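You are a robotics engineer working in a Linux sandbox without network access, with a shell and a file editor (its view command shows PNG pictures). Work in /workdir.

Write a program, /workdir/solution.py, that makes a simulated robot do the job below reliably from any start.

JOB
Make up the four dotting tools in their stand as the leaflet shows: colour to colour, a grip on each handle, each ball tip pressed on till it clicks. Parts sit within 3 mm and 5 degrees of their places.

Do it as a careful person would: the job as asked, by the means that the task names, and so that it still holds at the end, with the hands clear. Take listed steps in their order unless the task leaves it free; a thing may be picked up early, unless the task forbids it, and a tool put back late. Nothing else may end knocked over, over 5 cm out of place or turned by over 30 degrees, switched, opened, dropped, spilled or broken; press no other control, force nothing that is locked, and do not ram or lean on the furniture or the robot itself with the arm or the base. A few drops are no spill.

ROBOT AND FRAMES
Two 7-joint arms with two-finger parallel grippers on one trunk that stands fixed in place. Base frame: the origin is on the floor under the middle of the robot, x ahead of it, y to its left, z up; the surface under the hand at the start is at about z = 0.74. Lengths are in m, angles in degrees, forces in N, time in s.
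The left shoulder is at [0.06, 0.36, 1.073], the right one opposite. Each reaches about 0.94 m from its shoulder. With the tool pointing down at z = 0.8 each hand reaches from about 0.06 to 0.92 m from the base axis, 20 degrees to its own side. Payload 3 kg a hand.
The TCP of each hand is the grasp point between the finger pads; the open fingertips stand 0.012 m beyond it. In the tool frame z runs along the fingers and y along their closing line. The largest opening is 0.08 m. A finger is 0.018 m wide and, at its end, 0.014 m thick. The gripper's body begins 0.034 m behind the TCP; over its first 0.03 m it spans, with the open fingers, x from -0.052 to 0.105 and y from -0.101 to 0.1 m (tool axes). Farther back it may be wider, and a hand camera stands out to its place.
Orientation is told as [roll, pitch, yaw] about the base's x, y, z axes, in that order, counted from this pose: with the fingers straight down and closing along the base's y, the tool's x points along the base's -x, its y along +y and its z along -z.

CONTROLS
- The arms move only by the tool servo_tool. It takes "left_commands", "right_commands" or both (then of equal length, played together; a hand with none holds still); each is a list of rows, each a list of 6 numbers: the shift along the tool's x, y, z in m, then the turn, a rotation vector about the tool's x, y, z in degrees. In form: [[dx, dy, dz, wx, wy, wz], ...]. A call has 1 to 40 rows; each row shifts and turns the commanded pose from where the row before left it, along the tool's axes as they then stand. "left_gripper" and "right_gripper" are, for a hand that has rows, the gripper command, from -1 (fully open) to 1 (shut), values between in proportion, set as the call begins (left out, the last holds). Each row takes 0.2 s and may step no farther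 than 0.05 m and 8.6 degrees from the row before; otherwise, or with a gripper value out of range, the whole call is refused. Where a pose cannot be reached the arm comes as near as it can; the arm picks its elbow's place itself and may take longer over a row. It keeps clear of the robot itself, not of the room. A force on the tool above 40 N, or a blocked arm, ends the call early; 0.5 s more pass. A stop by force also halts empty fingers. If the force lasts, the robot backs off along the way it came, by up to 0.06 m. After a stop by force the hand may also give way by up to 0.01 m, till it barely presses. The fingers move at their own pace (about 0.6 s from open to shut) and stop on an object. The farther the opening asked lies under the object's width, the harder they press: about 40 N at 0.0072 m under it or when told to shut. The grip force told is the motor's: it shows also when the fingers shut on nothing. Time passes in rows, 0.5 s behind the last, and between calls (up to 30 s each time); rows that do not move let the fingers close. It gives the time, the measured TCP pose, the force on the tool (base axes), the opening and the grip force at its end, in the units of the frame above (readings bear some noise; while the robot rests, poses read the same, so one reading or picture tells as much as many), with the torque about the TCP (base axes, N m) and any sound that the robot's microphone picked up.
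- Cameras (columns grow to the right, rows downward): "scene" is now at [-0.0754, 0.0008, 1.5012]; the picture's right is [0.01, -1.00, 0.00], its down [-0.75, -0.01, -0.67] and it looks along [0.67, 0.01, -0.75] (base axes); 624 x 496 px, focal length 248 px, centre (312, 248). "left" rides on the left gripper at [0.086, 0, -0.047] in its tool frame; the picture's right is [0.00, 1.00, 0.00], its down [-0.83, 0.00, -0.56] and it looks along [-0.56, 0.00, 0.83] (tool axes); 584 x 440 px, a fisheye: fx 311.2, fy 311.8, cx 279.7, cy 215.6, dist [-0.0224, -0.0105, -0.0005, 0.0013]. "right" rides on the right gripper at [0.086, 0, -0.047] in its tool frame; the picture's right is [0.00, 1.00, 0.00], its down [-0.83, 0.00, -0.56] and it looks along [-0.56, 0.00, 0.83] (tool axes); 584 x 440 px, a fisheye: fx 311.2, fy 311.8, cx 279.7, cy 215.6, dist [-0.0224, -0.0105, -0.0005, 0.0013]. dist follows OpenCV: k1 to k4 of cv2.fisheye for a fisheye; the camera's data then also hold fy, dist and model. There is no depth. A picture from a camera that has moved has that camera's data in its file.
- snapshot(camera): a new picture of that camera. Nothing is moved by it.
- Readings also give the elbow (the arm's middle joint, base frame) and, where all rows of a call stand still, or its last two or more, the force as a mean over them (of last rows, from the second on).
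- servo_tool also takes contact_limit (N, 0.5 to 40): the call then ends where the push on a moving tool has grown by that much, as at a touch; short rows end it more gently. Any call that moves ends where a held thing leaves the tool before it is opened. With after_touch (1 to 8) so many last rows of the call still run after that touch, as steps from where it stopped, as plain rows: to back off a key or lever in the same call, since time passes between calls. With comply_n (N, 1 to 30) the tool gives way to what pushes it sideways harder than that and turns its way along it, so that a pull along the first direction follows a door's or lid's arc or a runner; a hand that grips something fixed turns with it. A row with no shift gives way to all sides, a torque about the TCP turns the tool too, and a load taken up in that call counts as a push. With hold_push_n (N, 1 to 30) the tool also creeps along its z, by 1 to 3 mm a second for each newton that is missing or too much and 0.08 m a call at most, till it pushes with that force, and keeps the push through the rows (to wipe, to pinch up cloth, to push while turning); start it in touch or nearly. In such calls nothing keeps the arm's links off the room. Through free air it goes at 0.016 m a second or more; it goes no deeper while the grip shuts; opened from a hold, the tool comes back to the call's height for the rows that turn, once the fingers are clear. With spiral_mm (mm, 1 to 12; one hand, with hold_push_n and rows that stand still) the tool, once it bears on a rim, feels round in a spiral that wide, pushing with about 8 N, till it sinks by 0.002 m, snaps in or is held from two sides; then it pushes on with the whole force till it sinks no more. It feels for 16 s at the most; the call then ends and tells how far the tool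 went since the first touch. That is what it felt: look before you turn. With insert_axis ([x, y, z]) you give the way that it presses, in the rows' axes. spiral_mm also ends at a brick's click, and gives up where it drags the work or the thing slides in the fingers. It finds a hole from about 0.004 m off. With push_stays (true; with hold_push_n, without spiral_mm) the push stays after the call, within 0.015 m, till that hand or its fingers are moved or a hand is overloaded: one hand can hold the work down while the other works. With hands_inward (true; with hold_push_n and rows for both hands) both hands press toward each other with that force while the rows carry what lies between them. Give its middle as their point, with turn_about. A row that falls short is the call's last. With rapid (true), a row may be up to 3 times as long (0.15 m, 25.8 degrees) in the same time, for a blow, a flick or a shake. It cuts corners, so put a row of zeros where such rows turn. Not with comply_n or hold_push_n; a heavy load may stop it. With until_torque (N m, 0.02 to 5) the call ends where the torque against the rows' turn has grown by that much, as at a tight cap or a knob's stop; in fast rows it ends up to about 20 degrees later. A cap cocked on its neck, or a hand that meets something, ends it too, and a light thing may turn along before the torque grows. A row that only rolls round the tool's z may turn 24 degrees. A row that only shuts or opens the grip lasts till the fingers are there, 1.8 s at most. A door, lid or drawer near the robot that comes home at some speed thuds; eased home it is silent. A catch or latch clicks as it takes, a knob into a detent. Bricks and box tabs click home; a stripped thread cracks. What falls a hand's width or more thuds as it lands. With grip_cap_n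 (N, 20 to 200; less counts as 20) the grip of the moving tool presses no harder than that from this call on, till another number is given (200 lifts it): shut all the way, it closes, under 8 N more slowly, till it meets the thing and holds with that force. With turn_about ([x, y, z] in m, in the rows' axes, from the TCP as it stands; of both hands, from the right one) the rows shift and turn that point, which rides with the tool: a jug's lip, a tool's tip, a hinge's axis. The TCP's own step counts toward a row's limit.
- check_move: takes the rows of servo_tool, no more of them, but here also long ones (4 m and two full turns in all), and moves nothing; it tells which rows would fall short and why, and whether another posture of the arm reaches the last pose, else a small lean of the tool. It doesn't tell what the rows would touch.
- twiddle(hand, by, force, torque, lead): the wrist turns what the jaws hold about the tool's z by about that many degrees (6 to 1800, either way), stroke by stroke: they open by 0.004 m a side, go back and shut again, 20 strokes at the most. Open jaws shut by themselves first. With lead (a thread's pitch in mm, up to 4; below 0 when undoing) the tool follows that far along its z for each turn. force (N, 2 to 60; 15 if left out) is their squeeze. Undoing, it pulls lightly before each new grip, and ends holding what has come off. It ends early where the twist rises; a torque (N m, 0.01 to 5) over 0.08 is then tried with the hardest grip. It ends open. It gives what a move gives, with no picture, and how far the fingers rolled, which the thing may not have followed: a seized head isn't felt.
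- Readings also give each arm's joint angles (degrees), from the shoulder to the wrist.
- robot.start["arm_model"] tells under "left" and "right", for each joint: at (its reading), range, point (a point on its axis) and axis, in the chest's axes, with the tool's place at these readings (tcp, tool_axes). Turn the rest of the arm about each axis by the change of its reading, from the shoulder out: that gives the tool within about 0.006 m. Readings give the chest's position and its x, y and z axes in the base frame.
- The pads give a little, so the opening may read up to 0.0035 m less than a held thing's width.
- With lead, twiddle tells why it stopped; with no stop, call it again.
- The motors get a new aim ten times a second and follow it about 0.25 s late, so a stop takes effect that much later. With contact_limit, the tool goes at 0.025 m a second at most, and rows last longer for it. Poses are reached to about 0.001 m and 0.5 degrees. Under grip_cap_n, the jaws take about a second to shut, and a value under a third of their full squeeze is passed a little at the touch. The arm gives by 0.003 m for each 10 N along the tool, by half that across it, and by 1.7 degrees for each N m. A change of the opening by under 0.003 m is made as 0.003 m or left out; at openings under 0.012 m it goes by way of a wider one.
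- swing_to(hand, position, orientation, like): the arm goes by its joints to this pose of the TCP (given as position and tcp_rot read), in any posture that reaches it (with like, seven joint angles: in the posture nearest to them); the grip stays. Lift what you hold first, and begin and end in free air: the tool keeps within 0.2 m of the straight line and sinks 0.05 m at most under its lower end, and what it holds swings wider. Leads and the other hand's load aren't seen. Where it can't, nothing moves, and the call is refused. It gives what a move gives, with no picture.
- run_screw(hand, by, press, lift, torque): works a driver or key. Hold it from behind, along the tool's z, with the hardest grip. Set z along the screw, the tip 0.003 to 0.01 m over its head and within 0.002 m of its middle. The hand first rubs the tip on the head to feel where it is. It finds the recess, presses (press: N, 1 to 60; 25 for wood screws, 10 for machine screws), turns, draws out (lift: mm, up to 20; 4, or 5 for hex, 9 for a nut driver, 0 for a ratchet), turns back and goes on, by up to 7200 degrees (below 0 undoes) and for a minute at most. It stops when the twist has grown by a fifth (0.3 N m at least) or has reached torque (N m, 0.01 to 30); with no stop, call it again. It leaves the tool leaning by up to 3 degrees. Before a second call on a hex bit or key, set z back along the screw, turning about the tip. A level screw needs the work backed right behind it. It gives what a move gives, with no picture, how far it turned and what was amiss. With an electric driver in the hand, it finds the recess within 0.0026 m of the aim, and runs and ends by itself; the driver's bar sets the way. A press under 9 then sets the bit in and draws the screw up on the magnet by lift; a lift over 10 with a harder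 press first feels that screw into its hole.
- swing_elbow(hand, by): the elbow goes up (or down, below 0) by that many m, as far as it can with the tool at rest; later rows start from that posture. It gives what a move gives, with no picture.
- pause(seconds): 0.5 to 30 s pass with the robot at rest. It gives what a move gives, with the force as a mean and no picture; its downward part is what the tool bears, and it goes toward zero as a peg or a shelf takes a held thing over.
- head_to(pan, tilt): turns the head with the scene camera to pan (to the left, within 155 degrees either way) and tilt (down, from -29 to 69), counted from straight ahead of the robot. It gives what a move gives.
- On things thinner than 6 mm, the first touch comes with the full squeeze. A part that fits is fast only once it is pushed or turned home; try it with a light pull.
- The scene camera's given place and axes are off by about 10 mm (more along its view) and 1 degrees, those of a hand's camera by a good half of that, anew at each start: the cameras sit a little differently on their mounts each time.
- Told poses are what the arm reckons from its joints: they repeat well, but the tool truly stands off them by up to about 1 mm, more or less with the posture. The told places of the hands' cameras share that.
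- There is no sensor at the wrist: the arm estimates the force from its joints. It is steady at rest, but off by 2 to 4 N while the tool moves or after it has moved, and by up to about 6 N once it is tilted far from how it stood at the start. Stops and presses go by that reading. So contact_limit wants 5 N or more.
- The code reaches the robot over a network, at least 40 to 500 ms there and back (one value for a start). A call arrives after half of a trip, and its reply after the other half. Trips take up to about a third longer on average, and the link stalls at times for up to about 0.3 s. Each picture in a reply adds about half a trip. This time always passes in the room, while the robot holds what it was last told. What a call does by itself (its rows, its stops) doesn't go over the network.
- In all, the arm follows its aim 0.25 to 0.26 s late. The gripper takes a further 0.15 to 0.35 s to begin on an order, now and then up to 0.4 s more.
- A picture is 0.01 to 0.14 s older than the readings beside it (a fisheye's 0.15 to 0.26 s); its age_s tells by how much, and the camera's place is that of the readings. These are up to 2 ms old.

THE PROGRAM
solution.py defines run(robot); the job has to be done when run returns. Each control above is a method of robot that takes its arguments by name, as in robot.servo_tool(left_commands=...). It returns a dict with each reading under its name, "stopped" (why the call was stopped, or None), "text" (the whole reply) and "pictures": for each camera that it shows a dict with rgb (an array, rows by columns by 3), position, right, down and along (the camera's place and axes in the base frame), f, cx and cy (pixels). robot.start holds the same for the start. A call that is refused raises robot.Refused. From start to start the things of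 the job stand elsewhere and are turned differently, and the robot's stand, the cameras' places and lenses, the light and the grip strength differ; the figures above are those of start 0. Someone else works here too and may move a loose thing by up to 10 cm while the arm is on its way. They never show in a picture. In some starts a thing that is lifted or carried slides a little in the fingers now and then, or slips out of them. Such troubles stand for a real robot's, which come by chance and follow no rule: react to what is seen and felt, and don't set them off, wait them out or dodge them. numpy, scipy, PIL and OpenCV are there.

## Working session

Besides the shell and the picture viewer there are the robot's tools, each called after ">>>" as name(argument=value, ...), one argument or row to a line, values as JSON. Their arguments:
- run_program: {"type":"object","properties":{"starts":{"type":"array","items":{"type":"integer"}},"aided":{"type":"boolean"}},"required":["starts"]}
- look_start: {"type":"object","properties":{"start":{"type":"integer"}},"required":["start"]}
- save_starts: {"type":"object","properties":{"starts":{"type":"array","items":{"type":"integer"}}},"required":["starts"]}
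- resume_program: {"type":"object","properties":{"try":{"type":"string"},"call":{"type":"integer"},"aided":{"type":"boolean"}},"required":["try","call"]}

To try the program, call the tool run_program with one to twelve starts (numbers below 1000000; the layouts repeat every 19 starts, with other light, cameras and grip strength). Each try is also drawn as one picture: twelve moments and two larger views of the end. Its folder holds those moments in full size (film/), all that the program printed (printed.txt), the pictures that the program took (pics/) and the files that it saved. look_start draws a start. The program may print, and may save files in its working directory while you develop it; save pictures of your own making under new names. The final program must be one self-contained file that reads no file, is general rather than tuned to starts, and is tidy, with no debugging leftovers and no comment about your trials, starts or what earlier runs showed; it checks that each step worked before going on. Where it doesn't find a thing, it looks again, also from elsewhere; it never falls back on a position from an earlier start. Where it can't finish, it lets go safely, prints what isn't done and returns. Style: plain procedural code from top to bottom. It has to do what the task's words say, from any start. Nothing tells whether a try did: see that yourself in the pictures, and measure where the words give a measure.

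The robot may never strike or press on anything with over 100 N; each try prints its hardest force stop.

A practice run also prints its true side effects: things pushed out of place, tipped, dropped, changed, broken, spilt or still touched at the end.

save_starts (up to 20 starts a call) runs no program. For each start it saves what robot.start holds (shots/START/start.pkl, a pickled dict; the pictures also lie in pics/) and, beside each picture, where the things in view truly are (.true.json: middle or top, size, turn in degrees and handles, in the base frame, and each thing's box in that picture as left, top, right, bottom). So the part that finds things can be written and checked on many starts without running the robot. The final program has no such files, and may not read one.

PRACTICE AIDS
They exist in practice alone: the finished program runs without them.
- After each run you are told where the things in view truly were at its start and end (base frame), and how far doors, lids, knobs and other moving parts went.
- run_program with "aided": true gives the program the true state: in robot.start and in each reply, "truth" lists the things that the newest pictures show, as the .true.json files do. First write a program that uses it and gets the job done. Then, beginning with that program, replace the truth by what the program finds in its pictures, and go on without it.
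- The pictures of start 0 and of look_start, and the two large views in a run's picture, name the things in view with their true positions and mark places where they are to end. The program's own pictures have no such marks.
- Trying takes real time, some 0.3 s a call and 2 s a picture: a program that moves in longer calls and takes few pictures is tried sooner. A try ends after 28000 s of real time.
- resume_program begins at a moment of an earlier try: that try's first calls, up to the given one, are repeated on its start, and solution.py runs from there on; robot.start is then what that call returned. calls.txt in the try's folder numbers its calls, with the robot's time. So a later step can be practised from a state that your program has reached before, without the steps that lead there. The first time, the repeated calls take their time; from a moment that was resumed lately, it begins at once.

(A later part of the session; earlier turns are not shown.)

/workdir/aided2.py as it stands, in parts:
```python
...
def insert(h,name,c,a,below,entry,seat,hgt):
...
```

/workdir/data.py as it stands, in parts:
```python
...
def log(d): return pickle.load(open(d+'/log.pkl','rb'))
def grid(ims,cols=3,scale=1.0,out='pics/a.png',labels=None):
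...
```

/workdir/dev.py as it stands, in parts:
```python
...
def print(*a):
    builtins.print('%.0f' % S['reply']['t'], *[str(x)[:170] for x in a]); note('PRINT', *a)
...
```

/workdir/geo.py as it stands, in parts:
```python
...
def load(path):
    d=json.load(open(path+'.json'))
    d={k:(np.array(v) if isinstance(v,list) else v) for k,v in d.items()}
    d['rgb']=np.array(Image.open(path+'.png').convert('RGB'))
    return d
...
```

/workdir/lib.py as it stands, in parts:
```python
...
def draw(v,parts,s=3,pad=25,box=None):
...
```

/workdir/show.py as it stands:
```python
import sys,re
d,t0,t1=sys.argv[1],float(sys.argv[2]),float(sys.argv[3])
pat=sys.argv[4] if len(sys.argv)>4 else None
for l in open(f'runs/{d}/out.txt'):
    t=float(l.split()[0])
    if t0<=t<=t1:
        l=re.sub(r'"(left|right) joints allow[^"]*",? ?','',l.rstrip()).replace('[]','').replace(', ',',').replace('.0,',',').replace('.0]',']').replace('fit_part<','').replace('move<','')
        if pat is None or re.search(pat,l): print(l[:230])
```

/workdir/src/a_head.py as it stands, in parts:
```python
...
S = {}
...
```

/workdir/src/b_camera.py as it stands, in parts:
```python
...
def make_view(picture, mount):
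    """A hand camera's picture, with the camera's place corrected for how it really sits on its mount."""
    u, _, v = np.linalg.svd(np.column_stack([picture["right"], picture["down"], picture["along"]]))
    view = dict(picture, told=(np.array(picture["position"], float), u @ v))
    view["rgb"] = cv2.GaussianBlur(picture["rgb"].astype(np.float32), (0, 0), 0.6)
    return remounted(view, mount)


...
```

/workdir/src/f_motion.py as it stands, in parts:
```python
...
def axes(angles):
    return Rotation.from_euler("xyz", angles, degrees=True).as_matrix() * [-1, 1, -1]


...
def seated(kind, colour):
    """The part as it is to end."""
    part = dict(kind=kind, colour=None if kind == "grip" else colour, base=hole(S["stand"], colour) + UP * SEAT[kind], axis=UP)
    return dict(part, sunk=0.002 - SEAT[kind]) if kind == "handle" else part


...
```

View /workdir/runs/011_start12/film.png

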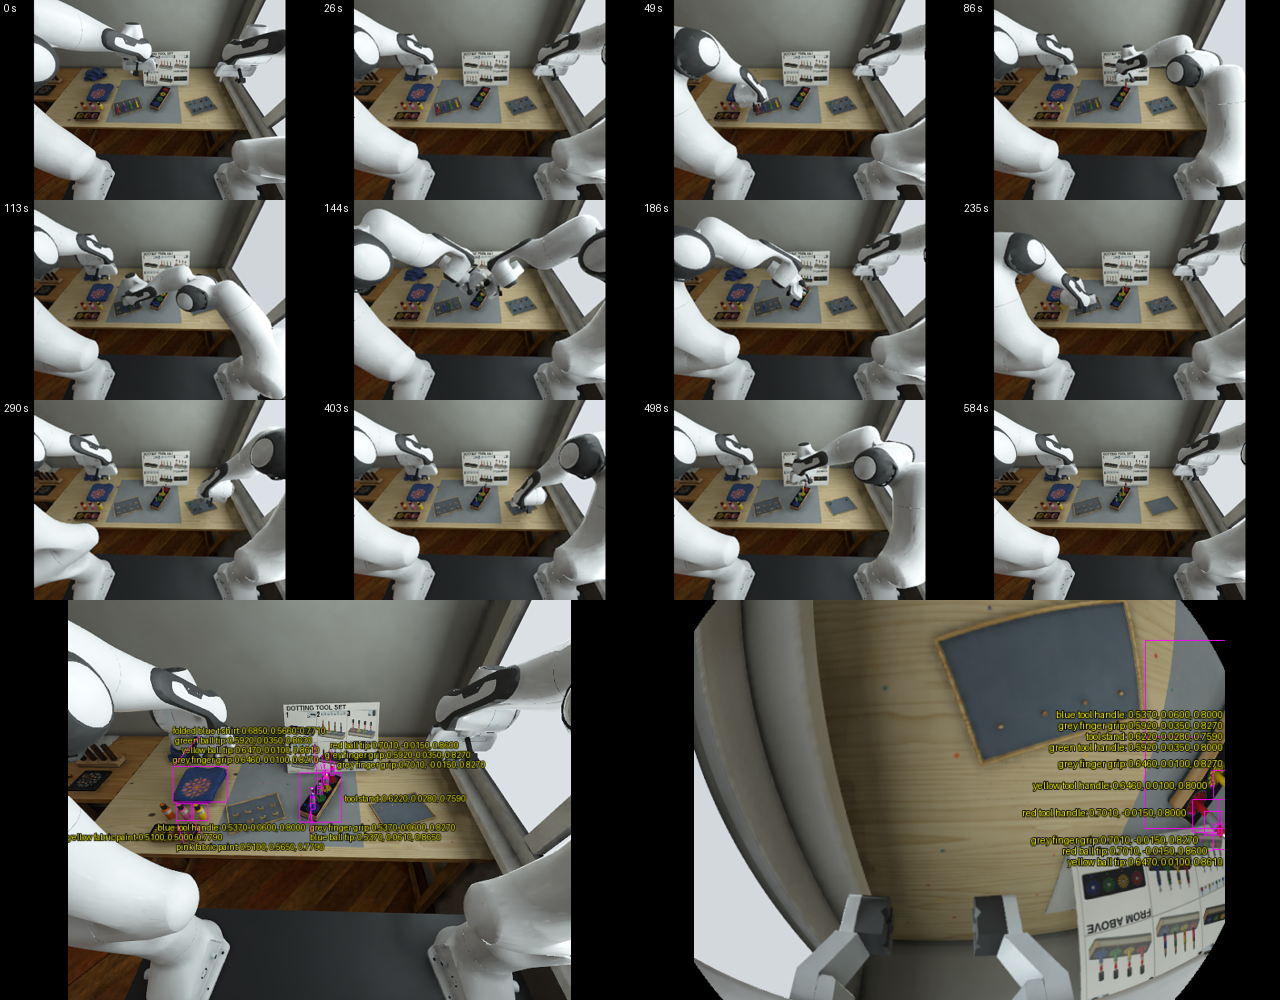

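```bash
cd /workdir && ls runs/011_start12 runs/011_start12/film; cat runs/011_start12/printed.txt; grep -l leant runs/*/out.txt; grep -h leant runs/011_start12/out.txt | cut -c1-600; sed -n 1,5p runs/011_start12/calls.txt; python3 - <<'E'
import pickle
s=pickle.load(open('shots/12/start.pkl','rb'))
print(s.keys()); print(s['arm_model'])
E
```

```text
runs/011_start12:
calls.txt
film
film.png
log.pkl
out.txt
pics
printed.txt
solution.py

runs/011_start12/film:
00_0s.png
01_26s.png
02_49s.png
03_86s.png
04_113s.png
05_144s.png
06_186s.png
07_235s.png
08_290s.png
09_403s.png
10_498s.png
11_584s.png
121 yellow handle: the right hand was stopped: stopped in row 16 (right hand): the arm was blocked (forearm on something outside); the commanded pose is now the measured one
382 blue grip: the left hand did not get there
584 All four tools are made up.
runs/011_start12/out.txt
runs/011_start3/out.txt
 120.9   servo r [518.7, 18.2, 931.0] [-1.0, -44.1, 90.0] j[-38.0, 48.0, 70.0, 134.0, -17.0, 9.0, -56.0] F[-0.6, -0.2, 0.0] w11.8 move<travel<hand_over<bring ["right joints allow a turn about the tool's z of: [230.0, -190.0]", 'the right forearm leant on something, up to 109 N', 'hardest press of base, trunk or arm so far: 39 N', 'stopped in row 16 (right hand): the arm was blocked (forearm on something outside); the commanded pose is now the measured one']
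 128.8   servo r [517.8, 9.4, 941.5] [-1.0, -44.0, 90.0] j[-41.0, 47.0, 73.0, 135.0, -17.0, 11.0, -56.0] F[0.0, 1.2, 0.6] w11.8 move<shift<recover<fit_on ["right joints allow a turn about the tool's z of: [230.0, -190.0]", 'the right forearm leant on something, up to 27 N', 'hardest press of base, trunk or arm so far: 39 N', 'stopped in row 4 (right hand): the arm was blocked (forearm on something outside); the commanded pose is now the measured one']
 131.8   swing r [599.5, -420.2, 979.9] [0.0, 0.1, 0.2] j[-6.0, 6.0, 0.0, 126.0, 0.0, 49.0, -7.0] F[0.5, 3.5, -1.2] w11.8 swing_back<recover<fit_on<fit_on ['the right forearm leant on something, up to 16 N', 'hardest press of base, trunk or arm so far: 39 N']
1 1.8 s servo_tool
2 4.5 s servo_tool
3 7.9 s servo_tool
4 8.0 s snapshot
5 10.3 s servo_tool
dict_keys(['stopped', 'text', 't', 'left_position', 'left_tcp_rot', 'left_contact_force', 'left_wrist_torque', 'left_grip_width', 'left_gripper_force', 'left_joint angles', 'left_elbow', 'right_position', 'right_tcp_rot', 'right_contact_force', 'right_wrist_torque', 'right_grip_width', 'right_gripper_force', 'right_joint angles', 'right_elbow', 'chest position', 'chest axes', 'head pan, tilt', 'pictures', 'arm_model'])
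{'left': {'at': [18.02, 1.9, 3.95, 121.01, -0.16, 57.08, 22.08], 'range': [[-164.0, 164.0], [-99.0, 99.0], [-164.0, 164.0], [6.0, 174.0], [-164.0, 164.0], [-33.0, 179.0], [-209.0, 119.0]], 'point': [[0.06, 0.36, 0.0], [0.06, 0.36, 0.0], [0.07, 0.3568, 0.3158], [0.1464, 0.3259, 0.3131], [0.4869, 0.1883, 0.1737], [0.4869, 0.1883, 0.1737], [0.5684, 0.1552, 0.0668]], 'axis': [[0.0, 0.0, -1.0], [0.3093, 0.951, 0.0], [-0.0315, 0.0102, -0.9995], [0.374, 0.9274, -0.0023], [-0.7781, 0.3152, 0.5433], [0.3754, 0.9269, 0.0], [-0.0002, 0.0001, 1.0]], 'slides': [False, False, False, False, False, False, False], 'tcp': [0.5685, 0.1552, -0.0332], 'tool_axes': [[-1.0, -0.0005, -0.0002], [-0.0005, 1.0, -0.0001], [0.0002, -0.0001, -1.0]]}, 'right': {'at': [-3.39, -16.41, 0.55, 140.52, 0.17, 55.97, -2.99], 'range': [[-164.0, 164.0], [-99.0, 99.0], [-164.0, 164.0], [6.0, 174.0], [-164.0, 164.0], [-33.0, 179.0], [-209.0, 119.0]], 'point': [[0.06, -0.36, 0.0], [0.06, -0.36, 0.0], [-0.0291, -0.3547, 0.3031], [0.0499, -0.3586, 0.3264], [0.4137, -0.3772, 0.1794], [0.4137, -0.3772, 0.1794], [0.5014, -0.3818, 0.0723]], 'axis': [[0.0, 0.0, 1.0], [0.0591, 0.9983, 0.0], [-0.282, 0.0167, 0.9593], [0.0499, 0.9988, -0.0027], [0.8268, -0.0429, -0.5608], [0.0516, 0.9987, -0.0002], [-0.0013, -0.0002, -1.0]], 'slides': [False, False, False, False, False, False, False], 'tcp': [0.5013, -0.3818, -0.0277], 'tool_axes': [[-1.0, -0.0006, 0.0013], [-0.0006, 1.0, -0.0002], [-0.0013, -0.0002, -1.0]]}}
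```

```bash
cd /workdir && cat > fk.py <<'E'
import pickle,numpy as np,re,glob
from scipy.spatial.transform import Rotation as R
M=pickle.load(open('shots/12/start.pkl','rb'))['arm_model']
def fk(hand,q):
    m=M[hand]; P=np.array(m['point']+[m['tcp']],float); A=np.array(m['axis'],float); T=np.array(m['tool_axes']).T
    for i in range(7):
        r=R.from_rotvec(A[i]*np.radians(q[i]-m['at'][i])).as_matrix()
        P[i+1:]=(P[i+1:]-P[i])@r.T+P[i]; A[i+1:]=A[i+1:]@r.T; T=r@T
    return P+[0,0,1.0732],A,T
def rows(d):
    for l in open(f'runs/{d}/out.txt'):
        m=re.match(r'\s*([\d.]+)\s+(servo|swing) (l|r) (\[.*?\]) (\[.*?\]) j(\[.*?\]) F(\[.*?\]) w(\S+) (\S+)',l)
        if m: yield float(m[1]),{'l':'left','r':'right'}[m[3]],np.array(eval(m[4])),eval(m[5]),eval(m[6]),m[9],l
if __name__=='__main__':
    np.set_printoptions(precision=3,suppress=True)
    for q in ([-38,48,70,134,-17,9,-56],[-42,66,75,115,-38,29,-50],[-44,51,73,119,-10,27,-68],[-6,6,0,126,0,49,-6]):
        P,A,T=fk('right',q); print(q,'j3',P[2],'elbow',P[3],'wrist',P[4],'j7',P[6],'tcp',P[7])
    for d in sorted(glob.glob('runs/011*')):
        d=d[5:]; best=[]
        for t,h,p,a,q,tag,l in rows(d):
            P,A,T=fk(h,q)
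            if h=='right': best.append((P[3][1].round(3),P[3].round(2).tolist(),t,tag))
        print(d,min(best))
E
python3 fk.py; python3 - <<'E'
import sys; sys.path.insert(0,'/workdir')
from PIL import Image
ims=[Image.open(f'/workdir/shots/{k}/pics/000_scene.png') for k in (12,3,10,0)]
W=Image.new('RGB',(1248,992))
for i,m in enumerate(ims): W.paste(m,(624*(i%2),496*(i//2)))
W.save('/workdir/pics/a.png')
E
```

```text
[-38, 48, 70, 134, -17, 9, -56] j3 [ 0.245 -0.505  1.285] elbow [ 0.308 -0.455  1.264] wrist [ 0.439 -0.16   1.04 ] j7 [ 0.514 -0.051  0.997] tcp [0.515 0.018 0.926]
[-42, 66, 75, 115, -38, 29, -50] j3 [ 0.275 -0.553  1.202] elbow [ 0.334 -0.5    1.182] wrist [ 0.552 -0.198  1.056] j7 [ 0.619 -0.082  1.022] tcp [ 0.62  -0.011  0.952]
[-44, 51, 73, 119, -10, 27, -68] j3 [ 0.237 -0.531  1.272] elbow [ 0.302 -0.484  1.253] wrist [ 0.538 -0.212  1.096] j7 [ 0.62  -0.113  1.045] tcp [ 0.621 -0.042  0.974]
[-6, 6, 0, 126, 0, 49, -6] j3 [ 0.093 -0.363  1.387] elbow [ 0.174 -0.372  1.379] wrist [ 0.513 -0.408  1.183] j7 [ 0.599 -0.417  1.075] tcp [ 0.597 -0.416  0.975]
011_start10 (np.float64(-0.378), [0.17, -0.38, 1.38], 45.6, 'move<travel<park<lookouts')
011_start11 (np.float64(-0.38), [0.17, -0.38, 1.38], 98.1, 'move<travel<park<lookouts')
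011_start12 (np.float64(-0.463), [0.3, -0.46, 1.27], 128.8, 'move<shift<recover<fit_on')
011_start14 (np.float64(-0.378), [0.17, -0.38, 1.38], 98.6, 'move<travel<park<lookouts')
011_start15 (np.float64(-0.379), [0.17, -0.38, 1.38], 115.8, 'move<travel<park<lookouts')
011_start18 (np.float64(-0.381), [0.17, -0.38, 1.38], 177.2, 'move<travel<park<lookouts')
011_start19 (np.float64(-0.378), [0.17, -0.38, 1.38], 42.6, 'move<travel<park<lookouts')
011_start20 (np.float64(-0.377), [0.17, -0.38, 1.38], 196.9, 'move<travel<park<lookouts')
011_start21 (np.float64(-0.382), [0.22, -0.38, 1.35], 381.1, 'move<travel<lookouts<sightings_of')
011_start3 (np.float64(-0.5), [0.33, -0.5, 1.18], 229.1, 'move<shift<hand_over<bring')
011_start36 (np.float64(-0.396), [0.36, -0.4, 1.19], 417.9, 'move<take<pick_up<bring')
011_start8 (np.float64(-0.376), [0.17, -0.38, 1.38], 42.2, 'move<travel<park<lookouts')
```

View /workdir/pics/a.png

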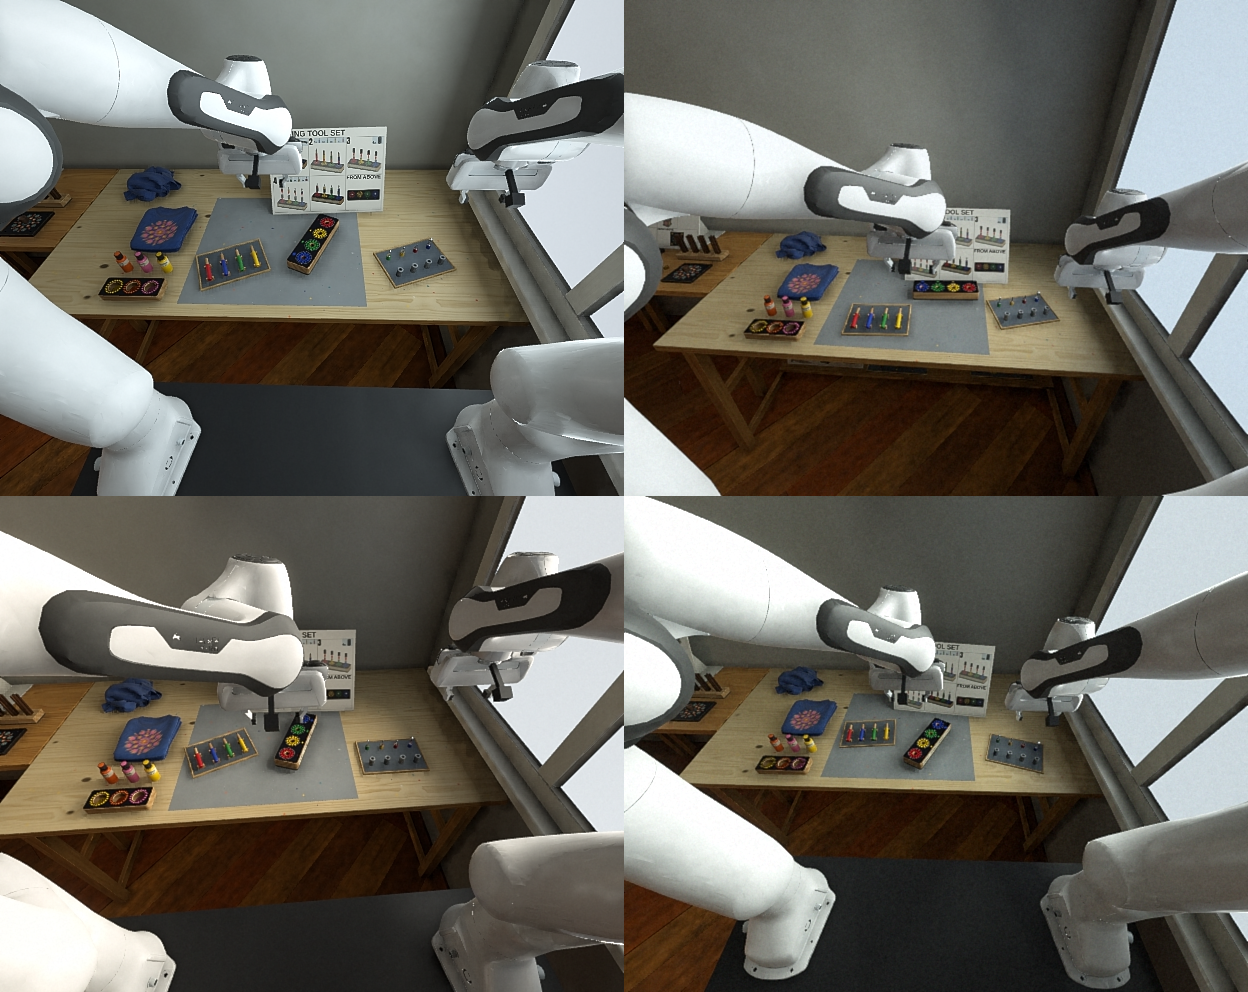

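```bash
cd /workdir && cat > t7.py <<'E'
import pickle,numpy as np,cv2
from fk import *
np.set_printoptions(precision=3,suppress=True)
def ray(p,u,v): return np.array(p['along'])+np.array(p['right'])*(u-p['cx'])/p['f']+np.array(p['down'])*(v-p['cy'])/p['f']
for k,pts in ((12,[(531,320),(445,169)]),(3,[(1141-624,374),(1064-624,245)]),(10,[(520,801-496),(430,670-496)]),(0,[(1108-624,796-496)])):
    p=pickle.load(open(f'shots/{k}/start.pkl','rb'))['pictures']['scene']
    for u,v in pts:
        r=ray(p,u,v); print(k,p['position']+r*(0.74-p['position'][2])/r[2])
for q in ([-38,48,70,134,-17,9,-56],[-42,66,75,115,-38,29,-50],[-44,51,73,119,-10,27,-68]):
    P,A,T=fk('right',q); print('axis4',A[3],P[3]+0.055*A[3],P[3]-0.055*A[3])
# swivel data
out=[]
for d in sorted(glob.glob('runs/011*')):
    for t,h,p,a,q,tag,l in rows(d[5:]):
        P,A,T=fk(h,q); s,e,w=P[1],P[3],P[4]
        n=(w-s)/np.linalg.norm(w-s); up=np.array([0,0,1.])-n*n[2]; up/=np.linalg.norm(up); side=np.cross(up,n)*(1 if h=='left' else -1)
        out.append((h=='left',np.degrees(np.arctan2((e-s)@side,(e-s)@up)),*q,*a,*p,'hand_over' in tag))
out=np.array(out,float)
import matplotlib; matplotlib.use('Agg'); import matplotlib.pyplot as plt
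f,ax=plt.subplots(1,2,figsize=(13,5))
for i in (0,1):
    o=out[out[:,0]==i]; ax[i].scatter(o[:,8],o[:,1],c=o[:,-1],s=6,cmap='coolwarm'); ax[i].set_title(['right','left'][i]+': swivel (out +) vs j7'); ax[i].grid()
plt.savefig('pics/a.png',dpi=80)
E
python3 t7.py
```

```text
12 [ 0.367 -0.602  0.74 ]
12 [ 1.132 -0.559  0.74 ]
3 [ 0.53  -0.557  0.74 ]
3 [ 1.24  -0.543  0.74 ]
10 [ 0.396 -0.686  0.74 ]
10 [ 1.164 -0.681  0.74 ]
0 [ 0.368 -0.591  0.74 ]
axis4 [-0.285  0.657  0.698] [ 0.292 -0.419  1.302] [ 0.323 -0.491  1.225]
axis4 [-0.119  0.455  0.883] [ 0.328 -0.475  1.231] [ 0.341 -0.525  1.134]
axis4 [-0.23   0.628  0.743] [ 0.29  -0.45   1.294] [ 0.315 -0.519  1.212]Traceback (most recent call last):
  File "/workdir/t7.py", line 19, in <module>
    import matplotlib; matplotlib.use('Agg'); import matplotlib.pyplot as plt
    ^^^^^^^^^^^^^^^^^
ModuleNotFoundError: No module named 'matplotlib'
```

```bash
cd /workdir && sed -i '/^import matplotlib/,$d' t7.py && cat >> t7.py <<'E'
for i in (0,1):
  for ho in (0,1):
    o=out[(out[:,0]==i)&(out[:,-1]==ho)]
    print(['right','left'][i],'handover' if ho else '')
    for lo in range(-210,120,30):
        s=o[(o[:,8]>=lo)&(o[:,8]<lo+30),1]
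        if len(s): print('  j7',lo,len(s),np.percentile(s,[0,10,50,90,100]).round())
E
python3 t7.py | tail -40
```

```text
3 [ 1.24  -0.543  0.74 ]
10 [ 0.396 -0.686  0.74 ]
10 [ 1.164 -0.681  0.74 ]
0 [ 0.368 -0.591  0.74 ]
axis4 [-0.285  0.657  0.698] [ 0.292 -0.419  1.302] [ 0.323 -0.491  1.225]
axis4 [-0.119  0.455  0.883] [ 0.328 -0.475  1.231] [ 0.341 -0.525  1.134]
axis4 [-0.23   0.628  0.743] [ 0.29  -0.45   1.294] [ 0.315 -0.519  1.212]
right 
  j7 -180 80 [13. 15. 30. 35. 37.]
  j7 -150 274 [13. 18. 23. 30. 34.]
  j7 -120 55 [ 6. 11. 13. 29. 31.]
  j7 -90 48 [-5. -5.  7. 23. 25.]
  j7 -60 137 [-9. -6. -0. 18. 62.]
  j7 -30 548 [-15.  -7.  -1.   1.  10.]
  j7 0 980 [-172.   -4.    3.    8.   17.]
  j7 30 121 [-9. -7. -1. 14. 23.]
  j7 60 21 [-2. -1.  2.  4.  5.]
  j7 90 2 [3. 3. 4. 4. 5.]
right handover
  j7 -120 3 [ 4.  5. 10. 10. 10.]
  j7 -90 3 [48. 48. 48. 48. 48.]
  j7 -60 4 [44. 50. 61. 62. 62.]
  j7 -30 227 [-6. -0.  4. 13. 17.]
left 
  j7 -180 7 [15. 15. 15. 16. 16.]
  j7 -150 32 [37. 39. 41. 51. 52.]
  j7 -120 9 [-2. -2. -1.  0.  2.]
  j7 -90 10 [ 5. 35. 38. 39. 40.]
  j7 -60 11 [ 7.  9. 12. 15. 15.]
  j7 -30 107 [-8. -5. -1.  3. 13.]
  j7 0 347 [-9. -6.  6. 26. 44.]
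  j7 30 151 [-5.  3. 15. 27. 36.]
  j7 60 46 [-9. -4. 21. 25. 26.]
left handover
  j7 -150 7 [2. 2. 5. 8. 8.]
  j7 -120 36 [ 1.  3. 20. 28. 31.]
  j7 -90 40 [33. 34. 44. 50. 53.]
  j7 -60 52 [52. 55. 62. 70. 72.]
  j7 -30 41 [-1. -0.  1.  5.  6.]
  j7 0 19 [ 6.  8. 18. 28. 29.]
```

```bash
cd /workdir && grep -h -B3 "did not get there" runs/011_start8/out.txt runs/011_start12/out.txt | sed 's/"[a-z]* joints allow[^"]*",\? \?//' | cut -c1-420; echo; python3 show.py 011_start8 445 458 'servo|PRINT|CHOOSE|FIT '; echo; python3 show.py 011_start21 460 472 'servo|PRINT|CHOOSE|FIT '; echo;  python3 show.py 011_start11 266 275.5
```

```text
 321.3 CHOOSE_GRASP ['left', 0, np.float64(-66.0)]
 323.9   servo r [600.9, -420.1, 981.0] [-0.2, 0.0, 0.2] j[11.0, 6.0, -17.0, 126.0, 2.0, 49.0, -8.0] F[1.2, -1.8, 2.7] w29.8 move<travel<park<take []
 328.9   servo l [485.2, -239.0, 928.7] [0.0, 0.1, -62.7] j[19.0, 57.0, 55.0, 75.0, -46.0, 71.0, 13.0] F[0.9, 0.9, 1.2] w29.6 move<travel<take<pick_up ['left hand out of reach, approached as far as the arm can: row 21 (row 21: the arm would meet the other arm; short by 0.034 m and 3.0 degrees)', ]
 328.9 PRINT yellow grip: the left hand did not get there
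--
 379.2 FIT fit_part<fit_still<take n1 grip None base[496.4, -239.3, 743.7] axis[-0.1, -0.1, 57.3] m=0.02 s=0.0 d[0.0, 0.0, -0.0]
 381.0   servo l [495.0, -238.8, 930.5] [-0.1, -0.1, -42.0] j[25.0, 52.0, 43.0, 74.0, -35.0, 67.0, 28.0] F[-1.7, -0.5, -0.3] w29.8 move<shift<rise<pick_up ['hardest press of base, trunk or arm so far: 39 N']
 381.8   servo l [495.6, -238.3, 950.6] [0.0, 0.0, -42.0] j[25.0, 50.0, 43.0, 73.0, -34.0, 69.0, 28.0] F[-1.8, 0.1, 0.3] w29.8 move<travel<park<lookouts ['left hand out of reach, approached as far as the arm can: row 1 (row 1: the arm would meet the other arm; short by 0.01 m and 0.0 degrees)', 'hardest press of base, trunk or arm so far: 39 N']
 381.8 PRINT blue grip: the left hand did not get there

 446.8   servo r [618.5,-290,960.3] [-0.1,15.2,-0.1] j[14,18,-8,109,4,68,4] F[-0.2,-0.6,2.2] w30.1 travel<lookouts<sightings_of 
 446.8 CHOOSE_GRASP ['right',0,np.float64(18.0)]
 449.3   servo r [537.2,-209.2,905.5] [0,0.5,17.9] j[20,7,-2,137,0,36,-1] F[-0.5,-2,1.7] w30.1 travel<take<pick_up 
 449.3 FIT fit_loose<take<pick_up n1 tip green base[537.3,-210.1,745.8] axis[-0,-0,57.3] m=0.43 s=0.2 d[-0.4,-0.6,-0.2]
 451.3   servo r [536.2,-210.7,806.1] [0,0.4,17.9] j[19,21,-2,137,1,23,-1] F[0.2,-2.3,1.3] w30.1 take<pick_up<bring 
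 451.3 FIT fit_loose<take<pick_up n2 tip green base[537.7,-209.9,745.2] axis[-0.1,-0,57.3] m=0.45 s=0.3 d[0.4,0.1,-0.5]
 451.3 FIT fit_still<take n1 tip green base[537.6,-210,745.2] axis[-0.1,-0.1,57.3] m=0.43 s=0.2 d[-0.1,-0,-0]
 451.3 FIT fit_still<take n1 tip green base[537.7,-209.9,745.2] axis[-0.1,-0,57.3] m=0.48 s=0.2 d[0.1,0,0]
 452.4   servo r [537.1,-209.6,796.6] [0,0.4,17.9] j[19,23,-1,136,2,22,-1] F[-0.7,-2.9,2.2] w30.1 settle<take<pick_up 
 453.2   servo r [538.3,-210.1,796.6] [0,0.4,17.9] j[19,23,-1,136,2,22,-2] F[-1.8,-2.8,0.4] w30.1 shift<settle<take 
 454.0   servo r [536.8,-209.9,795.6] [0,0.4,17.9] j[19,23,-1,136,2,21,-2] F[-1.8,-2.4,0.6] w30.1 shift<settle<take 
 454.8   servo r [538.3,-210.1,796.7] [0,0.4,17.9] j[19,23,-1,136,2,22,-2] F[-1,-3.1,1.5] w30.1 shift<settle<take 
 457.3   servo r [537.4,-210.4,761] [0,0.4,17.9] j[19,28,-1,135,2,17,-2] F[0.1,-1.1,0.2] w30.1 shift<take<pick_up ["stopped in row 8 (right hand): the force on the tool changed by as much as was asked; the commanded pose now lies 
 457.3 PRINT green tip: the fingers met something beside the tip

 464.3   servo r [559.1,-223.4,906.3] [0.1,0.1,17.8] j[4,10,11,134,-3,37,-0] F[0.7,-2,-2] w30.4 travel<take<pick_up 
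 464.3 FIT fit_loose<take<pick_up n1 tip green base[561.5,-219.6,745.5] axis[-0,-0,57.3] m=0.31 s=1.1 d[1.9,4,0.3]
 466.3   servo r [560.5,-219.4,806.2] [0.1,0.2,17.9] j[6,24,8,132,-8,24,3] F[1,-1.4,-1.6] w30.4 take<pick_up<bring 
 466.3 FIT fit_loose<take<pick_up n2 tip green base[561.9,-218.9,745] axis[-0,-0,57.3] m=0.36 s=0.4 d[0.4,0.7,-0.5]
 466.3 FIT fit_still<take n1 tip green base[561.9,-219,745] axis[-0,-0,57.3] m=0.29 s=0.3 d[0,-0.1,0]
 466.3 FIT fit_still<take n1 tip green base[561.8,-218.8,745] axis[-0.1,-0,57.3] m=0.42 s=0.2 d[-0,0.1,-0]
 467.4   servo r [562,-218.2,796.6] [0,0.1,17.9] j[7,25,8,132,-8,23,4] F[0.4,-0.5,-1] w30.4 settle<take<pick_up 
 468.2   servo r [560.8,-219.5,796] [0.1,0.1,17.9] j[7,25,8,132,-8,23,4] F[0.2,-0.4,-1.7] w30.4 shift<settle<take 
 469.0   servo r [562,-218.2,796.1] [0.1,0.1,17.9] j[7,25,8,132,-8,23,4] F[-0.8,-0.3,-2.1] w30.4 shift<settle<take 
 469.8   servo r [561.9,-219.6,795.8] [0.1,0.1,17.9] j[7,25,8,132,-8,23,4] F[-0.4,0.3,-2.3] w30.4 shift<settle<take 

 266.8   servo r [588.8,-320.2,767.1] [0.1,20.1,65.9] j[18,34,-10,121,-18,39,-41] F[2.2,-0.9,-0.9] w16.8 set_jaws<close_on<take 
 268.0   servo r [589.2,-320.1,817.3] [0.1,20.1,65.9] j[18,27,-10,122,-18,44,-43] F[1.2,-0.7,-0.5] w16.8 shift<take<pick_up 
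 273.1   servo r [773.7,53.6,918.8] [-0.2,20.1,-162] j[16,54,22,67,-30,44,-153] F[0.4,0.5,1.1] w16.8 travel<line_up<seat 
 273.1 PIC 62 right line_up<seat<bring<fit_on
 273.1 FIT check_hold<g<line_up n1 grip None base[773.1,54.2,898] axis[0.1,-0.1,57.3] m=0.60 s=1.8 d[-0.2,0.7,-0.3]
 273.1 FIT check_hold<g<line_up n1 grip None base[771.6,53.7,896.3] axis[0.2,-0.1,57.3] m=0.81 s=1.5 d[-1.6,0.2,-2]
 273.1 CHECK_HOLD grip None base[-9.5,-0.6,20.4] axis[19.8,-0,-53.8] m=0.81 s=1.5
 273.1 FIT_STAND [725.5,-21,778.4] 57.01 n=57
 274.6   servo r [776.2,54.5,893.2] [0,20.4,-161.9] j[17,56,21,66,-31,42,-152] F[0,-0.5,-0.7] w16.8 line_up<seat<bring 
 274.6 PIC 63 right line_up<seat<bring<fit_on
 274.6 FIT check_hold<g<line_up n1 grip None base[774.1,54.6,870.9] axis[-0.1,-0.1,57.3] m=0.76 s=0.7 d[-0.2,0.1,0.2]
 274.6 FIT check_hold<g<line_up n1 grip None base[774,54.6,871] axis[0.1,-0.1,57.3] m=0.78 s=0.3 d[-0.3,0.1,0.2]
 274.6 CHECK_HOLD grip None base[-9.6,-0.8,20.2] axis[19.9,0,-53.7] m=0.76 s=0.7
 274.6 FIT_STAND [726,-22.2,776.2] 57.01 n=51
 274.6 FIT fit_in_stand<line_up<seat n2 handle blue base[775,53.3,748.4] axis[-0.3,0.1,57.3] m=0.35 s=0.5 d[0,0.1,0.2]
 274.6 PRINT blue grip: the blue handle does not show in the stand
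```

```bash
cd /workdir && cat data.py lib.py | head -60; python3 show.py 011_start20 554 568 'servo|PRINT|CHOOSE|FIT |PIC'; python3 show.py 011_start20 600 760 'CHECK_HOLD|HEIGHT|fit_in_stand|PIC'
```

```text
import pickle,glob,numpy as np,cv2
from PIL import Image,ImageDraw
def log(d): return pickle.load(open(d+'/log.pkl','rb'))
def grid(ims,cols=3,scale=1.0,out='pics/a.png',labels=None):
    ims=[Image.fromarray(np.clip(i,0,255).astype('uint8')).convert('RGB') for i in ims]
    ims=[i.resize((int(i.width*scale),int(i.height*scale)),Image.BICUBIC) for i in ims]
    if labels:
        for i,l in zip(ims,labels): ImageDraw.Draw(i).text((3,3),str(l),fill=(255,255,0))
    w=max(i.width for i in ims);h=max(i.height for i in ims)
    M=Image.new('RGB',(w*cols,h*((len(ims)+cols-1)//cols)))
    for k,i in enumerate(ims): M.paste(i,((k%cols)*w,(k//cols)*h))
    M.save(out)
import glob
for f in sorted(glob.glob('/workdir/src/*.py')): exec(compile(open(f).read(),f,'exec'))
from data import *
import time
RUNS=sorted(glob.glob('/workdir/runs/00[789]*'))
def tru(e,name):
    L=[t for t in e['truth'] if t['name']==name]
    return L[0] if L else None
MOUNT=pickle.load(open('/workdir/mounts.pkl','rb'))
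def vw(d,e): return make_view(e['pic'],MOUNT[d,e['hand']])
def side(v,p,ax,s0,s1,w=0.014,res=0.0001,raw=None):
    n=unit(np.cross(ax,p+ax*(s0+s1)/2-v['position']))
    P=p+np.arange(s1,s0,-res)[:,None,None]*ax+np.arange(-w,w,res)[None,:,None]*n
    uv=project(v,P).astype('float32')
    im=cv2.remap(v['rgb'] if raw is None else raw,uv[...,0],uv[...,1],cv2.INTER_CUBIC).astype('float32')
    return 255*(np.clip(im,0,255)/255)**0.7
def axes_(a): return Rotation.from_euler('xyz',a,degrees=True).as_matrix()@np.diag([-1.,1,-1])
def vw(d,e):
    v=make_view(e['pic'],MOUNT[d,e['hand']])
    v['hands']=[(np.array(p),axes_(a),w) for p,a,w in e['pose'].values()]
    return v
def draw(v,parts,s=3,pad=25,box=None):
    P=[project(v,outline(p,v)[0]) for p in parts];A=np.concatenate(P)
    if box is None:
        lo=np.maximum(A.min(0)-pad,0).astype(int);hi=(A.max(0)+pad).astype(int)
    else: lo,hi=np.array(box[:2]),np.array(box[2:])
    im=v['rgb'][lo[1]:hi[1],lo[0]:hi[0]];im=255*(im/max(120,np.percentile(im,99))).clip(0,1)**0.7
    im=cv2.resize(im,None,fx=s,fy=s,interpolation=cv2.INTER_CUBIC).clip(0,255).astype('uint8')
    for p,c in zip(P,[(255,0,255),(0,255,255),(255,255,0)]*9):
        for q in p: cv2.circle(im,tuple(np.round(((q-lo+.5)*s-.5)*16).astype(int)),14,c,-1,cv2.LINE_AA,4)
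    return im
def truepart(t):
    n=t['name'];kind='handle' if 'handle' in n else 'grip' if 'grip' in n else 'tip'
    p=dict(kind=kind,colour=None if kind=='grip' else n.split()[0])
    p['axis']=UP*np.cos(np.radians(t['tilt']))+heading(t['yaw']-90)*np.sin(np.radians(t['tilt']))
    p['base']=np.array(t['centre'])-p['axis']*length(p)/2
    return p
def nearest(e,name,p=None):
    if p is None: p=np.array(e['pose'][e['hand']][0])
    L=[t for t in e['truth'] if t['name']==name]
    return min(L,key=lambda t:np.linalg.norm(np.array(t['centre'])-p)) if L else None
np.set_printoptions(precision=2,suppress=True,linewidth=200)
 554.4   servo r [666.7,-223.4,905.1] [0.1,10.3,29.9] j[12,29,2,101,-4,60,-14] F[-0.2,-3.4,2.4] w30.0 travel<take<pick_up 
 554.4 PIC 96 right take<pick_up<bring<fit_on
 554.4 FIT fit_loose<take<pick_up n1 tip green base[667.7,-223,746.7] axis[0,-0,57.3] m=0.40 s=0.2 d[0.4,0.6,-0.2]
 557.2   servo r [667.8,-222.9,807] [0.1,10.3,29.9] j[12,39,2,101,-5,50,-13] F[-0.7,-1.3,0.4] w30.0 take<pick_up<bring 
 557.2 PIC 97 right take<pick_up<bring<fit_on
 557.2 FIT fit_loose<take<pick_up n2 tip green base[667.9,-222.4,745.7] axis[-0,-0.1,57.3] m=0.42 s=0.4 d[0.1,0.5,-0.9]
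 557.2 FIT fit_still<take n1 tip green base[667.9,-222.6,745.7] axis[-0,-0.1,57.3] m=0.39 s=0.4 d[0.1,-0.1,-0]
 557.2 FIT fit_still<take n1 tip green base[667.8,-222.2,745.7] axis[-0,-0.1,57.3] m=0.48 s=0.4 d[-0,0.2,-0]
 559.0   servo r [667.3,-221.9,798] [-0.1,10.1,29.8] j[12,40,2,101,-5,49,-13] F[-0.9,-1.6,-0.2] w30.0 settle<take<pick_up 
 560.2   servo r [668.6,-222.3,796.4] [-0.1,10.1,29.8] j[12,40,2,101,-5,49,-13] F[0.2,-0.1,0.4] w30.0 shift<settle<take 
 561.3   servo r [667.7,-223,796.7] [-0.1,10.1,29.8] j[12,40,2,101,-6,49,-13] F[0.6,-1.2,0.7] w30.0 shift<settle<take 
 562.4   servo r [667.6,-222.4,797.8] [-0.1,10.1,29.8] j[12,40,2,101,-5,49,-13] F[0,-2,2.1] w30.0 shift<settle<take 
 564.9   servo r [667.3,-222.6,761.7] [-0.1,10.1,29.8] j[12,44,2,100,-6,46,-12] F[-0.9,-1,1.7] w30.0 shift<take<pick_up 
 564.9 PIC 98 right take<pick_up<bring<fit_on
 564.9 FIT fit_loose<take<pick_up n3 tip green base[668,-221.9,745.2] axis[-0.1,-0,57.3] m=0.48 s=0.6 d[0.1,0.5,-0.6]
 564.9 FIT fit_still<take<pick_up n1 tip green base[668,-221.8,745.1] axis[-0.1,-0,57.3] m=0.65 s=0.3 d[0,0.1,-0]
 567.6   servo r [667.3,-222.6,761.2] [-0.1,10.1,29.8] j[12,44,2,100,-6,46,-12] F[0.1,-1,0.7] w12.9 set_jaws<close_on<take 
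 615.1 PIC 101 right line_up<seat<bring<fit_on
 615.1 CHECK_HOLD tip green base[-8.7,-0,18.3] axis[19.5,-0.1,-53.9] m=0.45 s=2.7
 617.6 PIC 102 right line_up<seat<bring<fit_on
 617.6 CHECK_HOLD tip green base[-11.8,-0.2,18] axis[24.7,-0.1,-51.7] m=0.55 s=1.5
 617.6 FIT fit_in_stand<line_up<seat n2 grip None base[765.2,25.1,812.4] axis[-0,-0,57.3] m=0.69 s=0.8 d[0.6,0.5,0.1]
 622.1 HEIGHT_OVER_SEAT 13.4
 624.4 HEIGHT_OVER_SEAT 0.7
 656.7 PIC 103 right line_up<seat<bring<fit_on
 656.7 CHECK_HOLD tip green base[-11.6,-0.3,18.4] axis[24.6,-0.1,-51.7] m=0.58 s=1.0
 659.2 PIC 104 right line_up<seat<bring<fit_on
 659.2 CHECK_HOLD tip green base[-11.6,-0.4,18.5] axis[24.6,-0.2,-51.7] m=0.57 s=0.4
 659.2 FIT fit_in_stand<line_up<seat n2 grip None base[764.7,24.7,812.9] axis[-0.1,-0,57.3] m=0.79 s=0.4 d[-0,0.2,0.6]
 661.3 HEIGHT_OVER_SEAT 13.2
 663.2 HEIGHT_OVER_SEAT 0.3
 693.9 PIC 105 right line_up<seat<bring<fit_on
 693.9 CHECK_HOLD tip green base[-11.6,-0.2,18.4] axis[24.6,-0.2,-51.7] m=0.56 s=0.7
 696.5 PIC 106 right line_up<seat<bring<fit_on
 696.5 CHECK_HOLD tip green base[-11.6,0,18.4] axis[24.6,-0.1,-51.7] m=0.55 s=0.4
 696.5 FIT fit_in_stand<line_up<seat n2 grip None base[764.4,24.7,812.7] axis[-0,0.1,57.3] m=0.75 s=0.3 d[-0.1,-0.1,0.5]
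 698.6 HEIGHT_OVER_SEAT 12.4
 700.4 HEIGHT_OVER_SEAT 0.4
 730.7 PIC 107 right line_up<seat<bring<fit_on
 730.7 CHECK_HOLD tip green base[-14.2,0.1,19.3] axis[26.9,-0.1,-50.6] m=0.64 s=0.9
 733.2 PIC 108 right line_up<seat<bring<fit_on
 733.2 CHECK_HOLD tip green base[-14.1,0.1,19.7] axis[26.9,-0.1,-50.6] m=0.59 s=0.8
 733.2 FIT fit_in_stand<line_up<seat n2 grip None base[764.6,24.5,812.3] axis[-0,0.1,57.3] m=0.79 s=0.2 d[-0.1,-0,0.3]
 738.7 HEIGHT_OVER_SEAT 12.7
 740.5 HEIGHT_OVER_SEAT -1.6
```

```bash
cd /workdir && python3 show.py 011_start20 594 640 'servo r|FIT ' | cut -c1-170; cat >> lib.py <<'E'
def lv(e):
    v=make_view(e['pic'],e['mount']); v['hands']=[(np.array(p),axes(a),w) for p,a,w in e['pose'].values()]; return v
def held(e):
    p,a,_=e['pose'][e['hold']['hand']]; h=e['hold']; return dict(h,base=np.array(p)+axes(a)@h['base'],axis=axes(a)@h['axis'])
E
cat > t8.py <<'E'
from lib import *
L=log('runs/011_start20'); ims=[]
for i in (99,100,101,102,104,108):
    e=L[i]; v=lv(e); S['stand']=e['stand']
    ims.append(draw(v,[held(e),seated('grip','green')],s=3,box=(210,130,360,330)))
grid(ims,3,0.9,labels=[99,100,101,102,104,108])
E
python3 t8.py
```

```text
 602.2   servo r [765.8,24.6,890.1] [-0.2,10,-168.1] j[12,58,28,63,-31,56,-150] F[-0.3,-1,-1.2] w12.9 shift<recover<fit_on 
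 608.8   servo r [600.9,-420.4,981.6] [-0.1,0.4,0.3] j[-7,6,1,125,-0,49,-6] F[-0.9,1.4,0.3] w12.9 travel<park<recover 
 615.1   servo r [765.1,24.6,914] [0.2,9.8,-167.8] j[12,57,29,62,-31,58,-150] F[-0.8,0.4,0.9] w12.9 travel<line_up<seat 
 615.1 FIT check_hold<g<line_up n1 tip green base[764.5,24.3,897.6] axis[0.3,0.3,57.3] m=0.22 s=0.4 d[-0.1,-0,0.2]
 615.1 FIT check_hold<g<line_up n1 tip green base[759.8,23.4,894.5] axis[9.8,2.4,56.4] m=0.45 s=2.7 d[-4.7,-1,-2.9]
 617.6   servo r [766.2,25.2,891.8] [0.1,20,-167.9] j[12,53,25,74,-38,41,-142] F[-2.3,-1,1.2] w12.9 line_up<seat<bring 
 617.6 FIT check_hold<g<line_up n1 tip green base[764.4,24.9,871.6] axis[-0.1,0.1,57.3] m=0.38 s=0.3 d[0,0.1,-0.1]
 617.6 FIT check_hold<g<line_up n1 tip green base[761.4,24.3,870.9] axis[5.3,1.4,57] m=0.55 s=1.5 d[-3,-0.5,-0.8]
 617.6 FIT fit_in_stand<line_up<seat n2 grip None base[765.2,25.1,812.4] axis[-0,-0,57.3] m=0.69 s=0.8 d[0.6,0.5,0.1]
 619.8   servo r [768.6,25.6,877] [-0.3,25.2,-168.1] j[13,53,22,78,-42,32,-137] F[-2.8,0.7,0.6] w12.9 settle<line_up<seat 
 621.0   servo r [767.4,25.7,875.6] [-0.2,25.2,-168.1] j[13,53,22,78,-42,32,-137] F[-2.1,1.6,0.5] w12.9 shift<settle<line_up 
 622.1   servo r [768.4,25.4,877] [-0.2,25.2,-168.1] j[13,53,22,78,-42,33,-137] F[-1.7,0.7,-1] w12.9 shift<settle<line_up 
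 624.4   servo r [768.4,25.9,864.3] [-0.2,25.2,-168.1] j[13,54,21,77,-43,32,-137] F[-2.5,-1.6,2] w12.9 shift<press_home<seat ["stopped in row 5 (right hand): the force on
 625.7   servo r [768.5,25.7,864.2] [-0.3,25.3,-168.1] j[13,54,21,77,-43,32,-136] F[-2.7,-0.3,4] w12.9 shift<press_home<seat 
 627.0   servo r [768.9,25.7,864.1] [-0.3,25.3,-168.2] j[13,54,21,77,-43,32,-136] F[-3.9,-0.1,6] w12.9 shift<press_home<seat 
 628.4   servo r [768.9,25.7,864.1] [-0.3,25.4,-168.2] j[13,54,21,77,-43,31,-136] F[-3.3,-0.4,8.8] w12.9 shift<press_home<seat 
 629.7   servo r [768.7,25.4,864] [-0.3,25.6,-168.1] j[13,54,21,77,-43,31,-136] F[-3.2,-0.7,10.8] w12.9 shift<press_home<seat 
 631.0   servo r [769.6,25.8,863.9] [-0.3,25.7,-168.1] j[13,54,21,77,-43,31,-136] F[-2.5,-1.6,13.7] w12.9 shift<press_home<seat 
 632.3   servo r [769.4,25.9,863.8] [-0.4,25.8,-168.2] j[13,54,21,77,-43,31,-136] F[-1.1,-1.8,17.9] w12.9 shift<press_home<seat 
 633.7   servo r [770.3,26.4,864] [-0.4,25.9,-168.2] j[13,54,21,77,-43,31,-136] F[-1.2,-1.4,19.7] w12.9 shift<press_home<seat 
 635.0   servo r [770.2,26.8,864] [-0.4,25.9,-168.2] j[13,54,21,77,-43,31,-136] F[-1.3,-1.7,21.3] w12.9 shift<press_home<seat 
```

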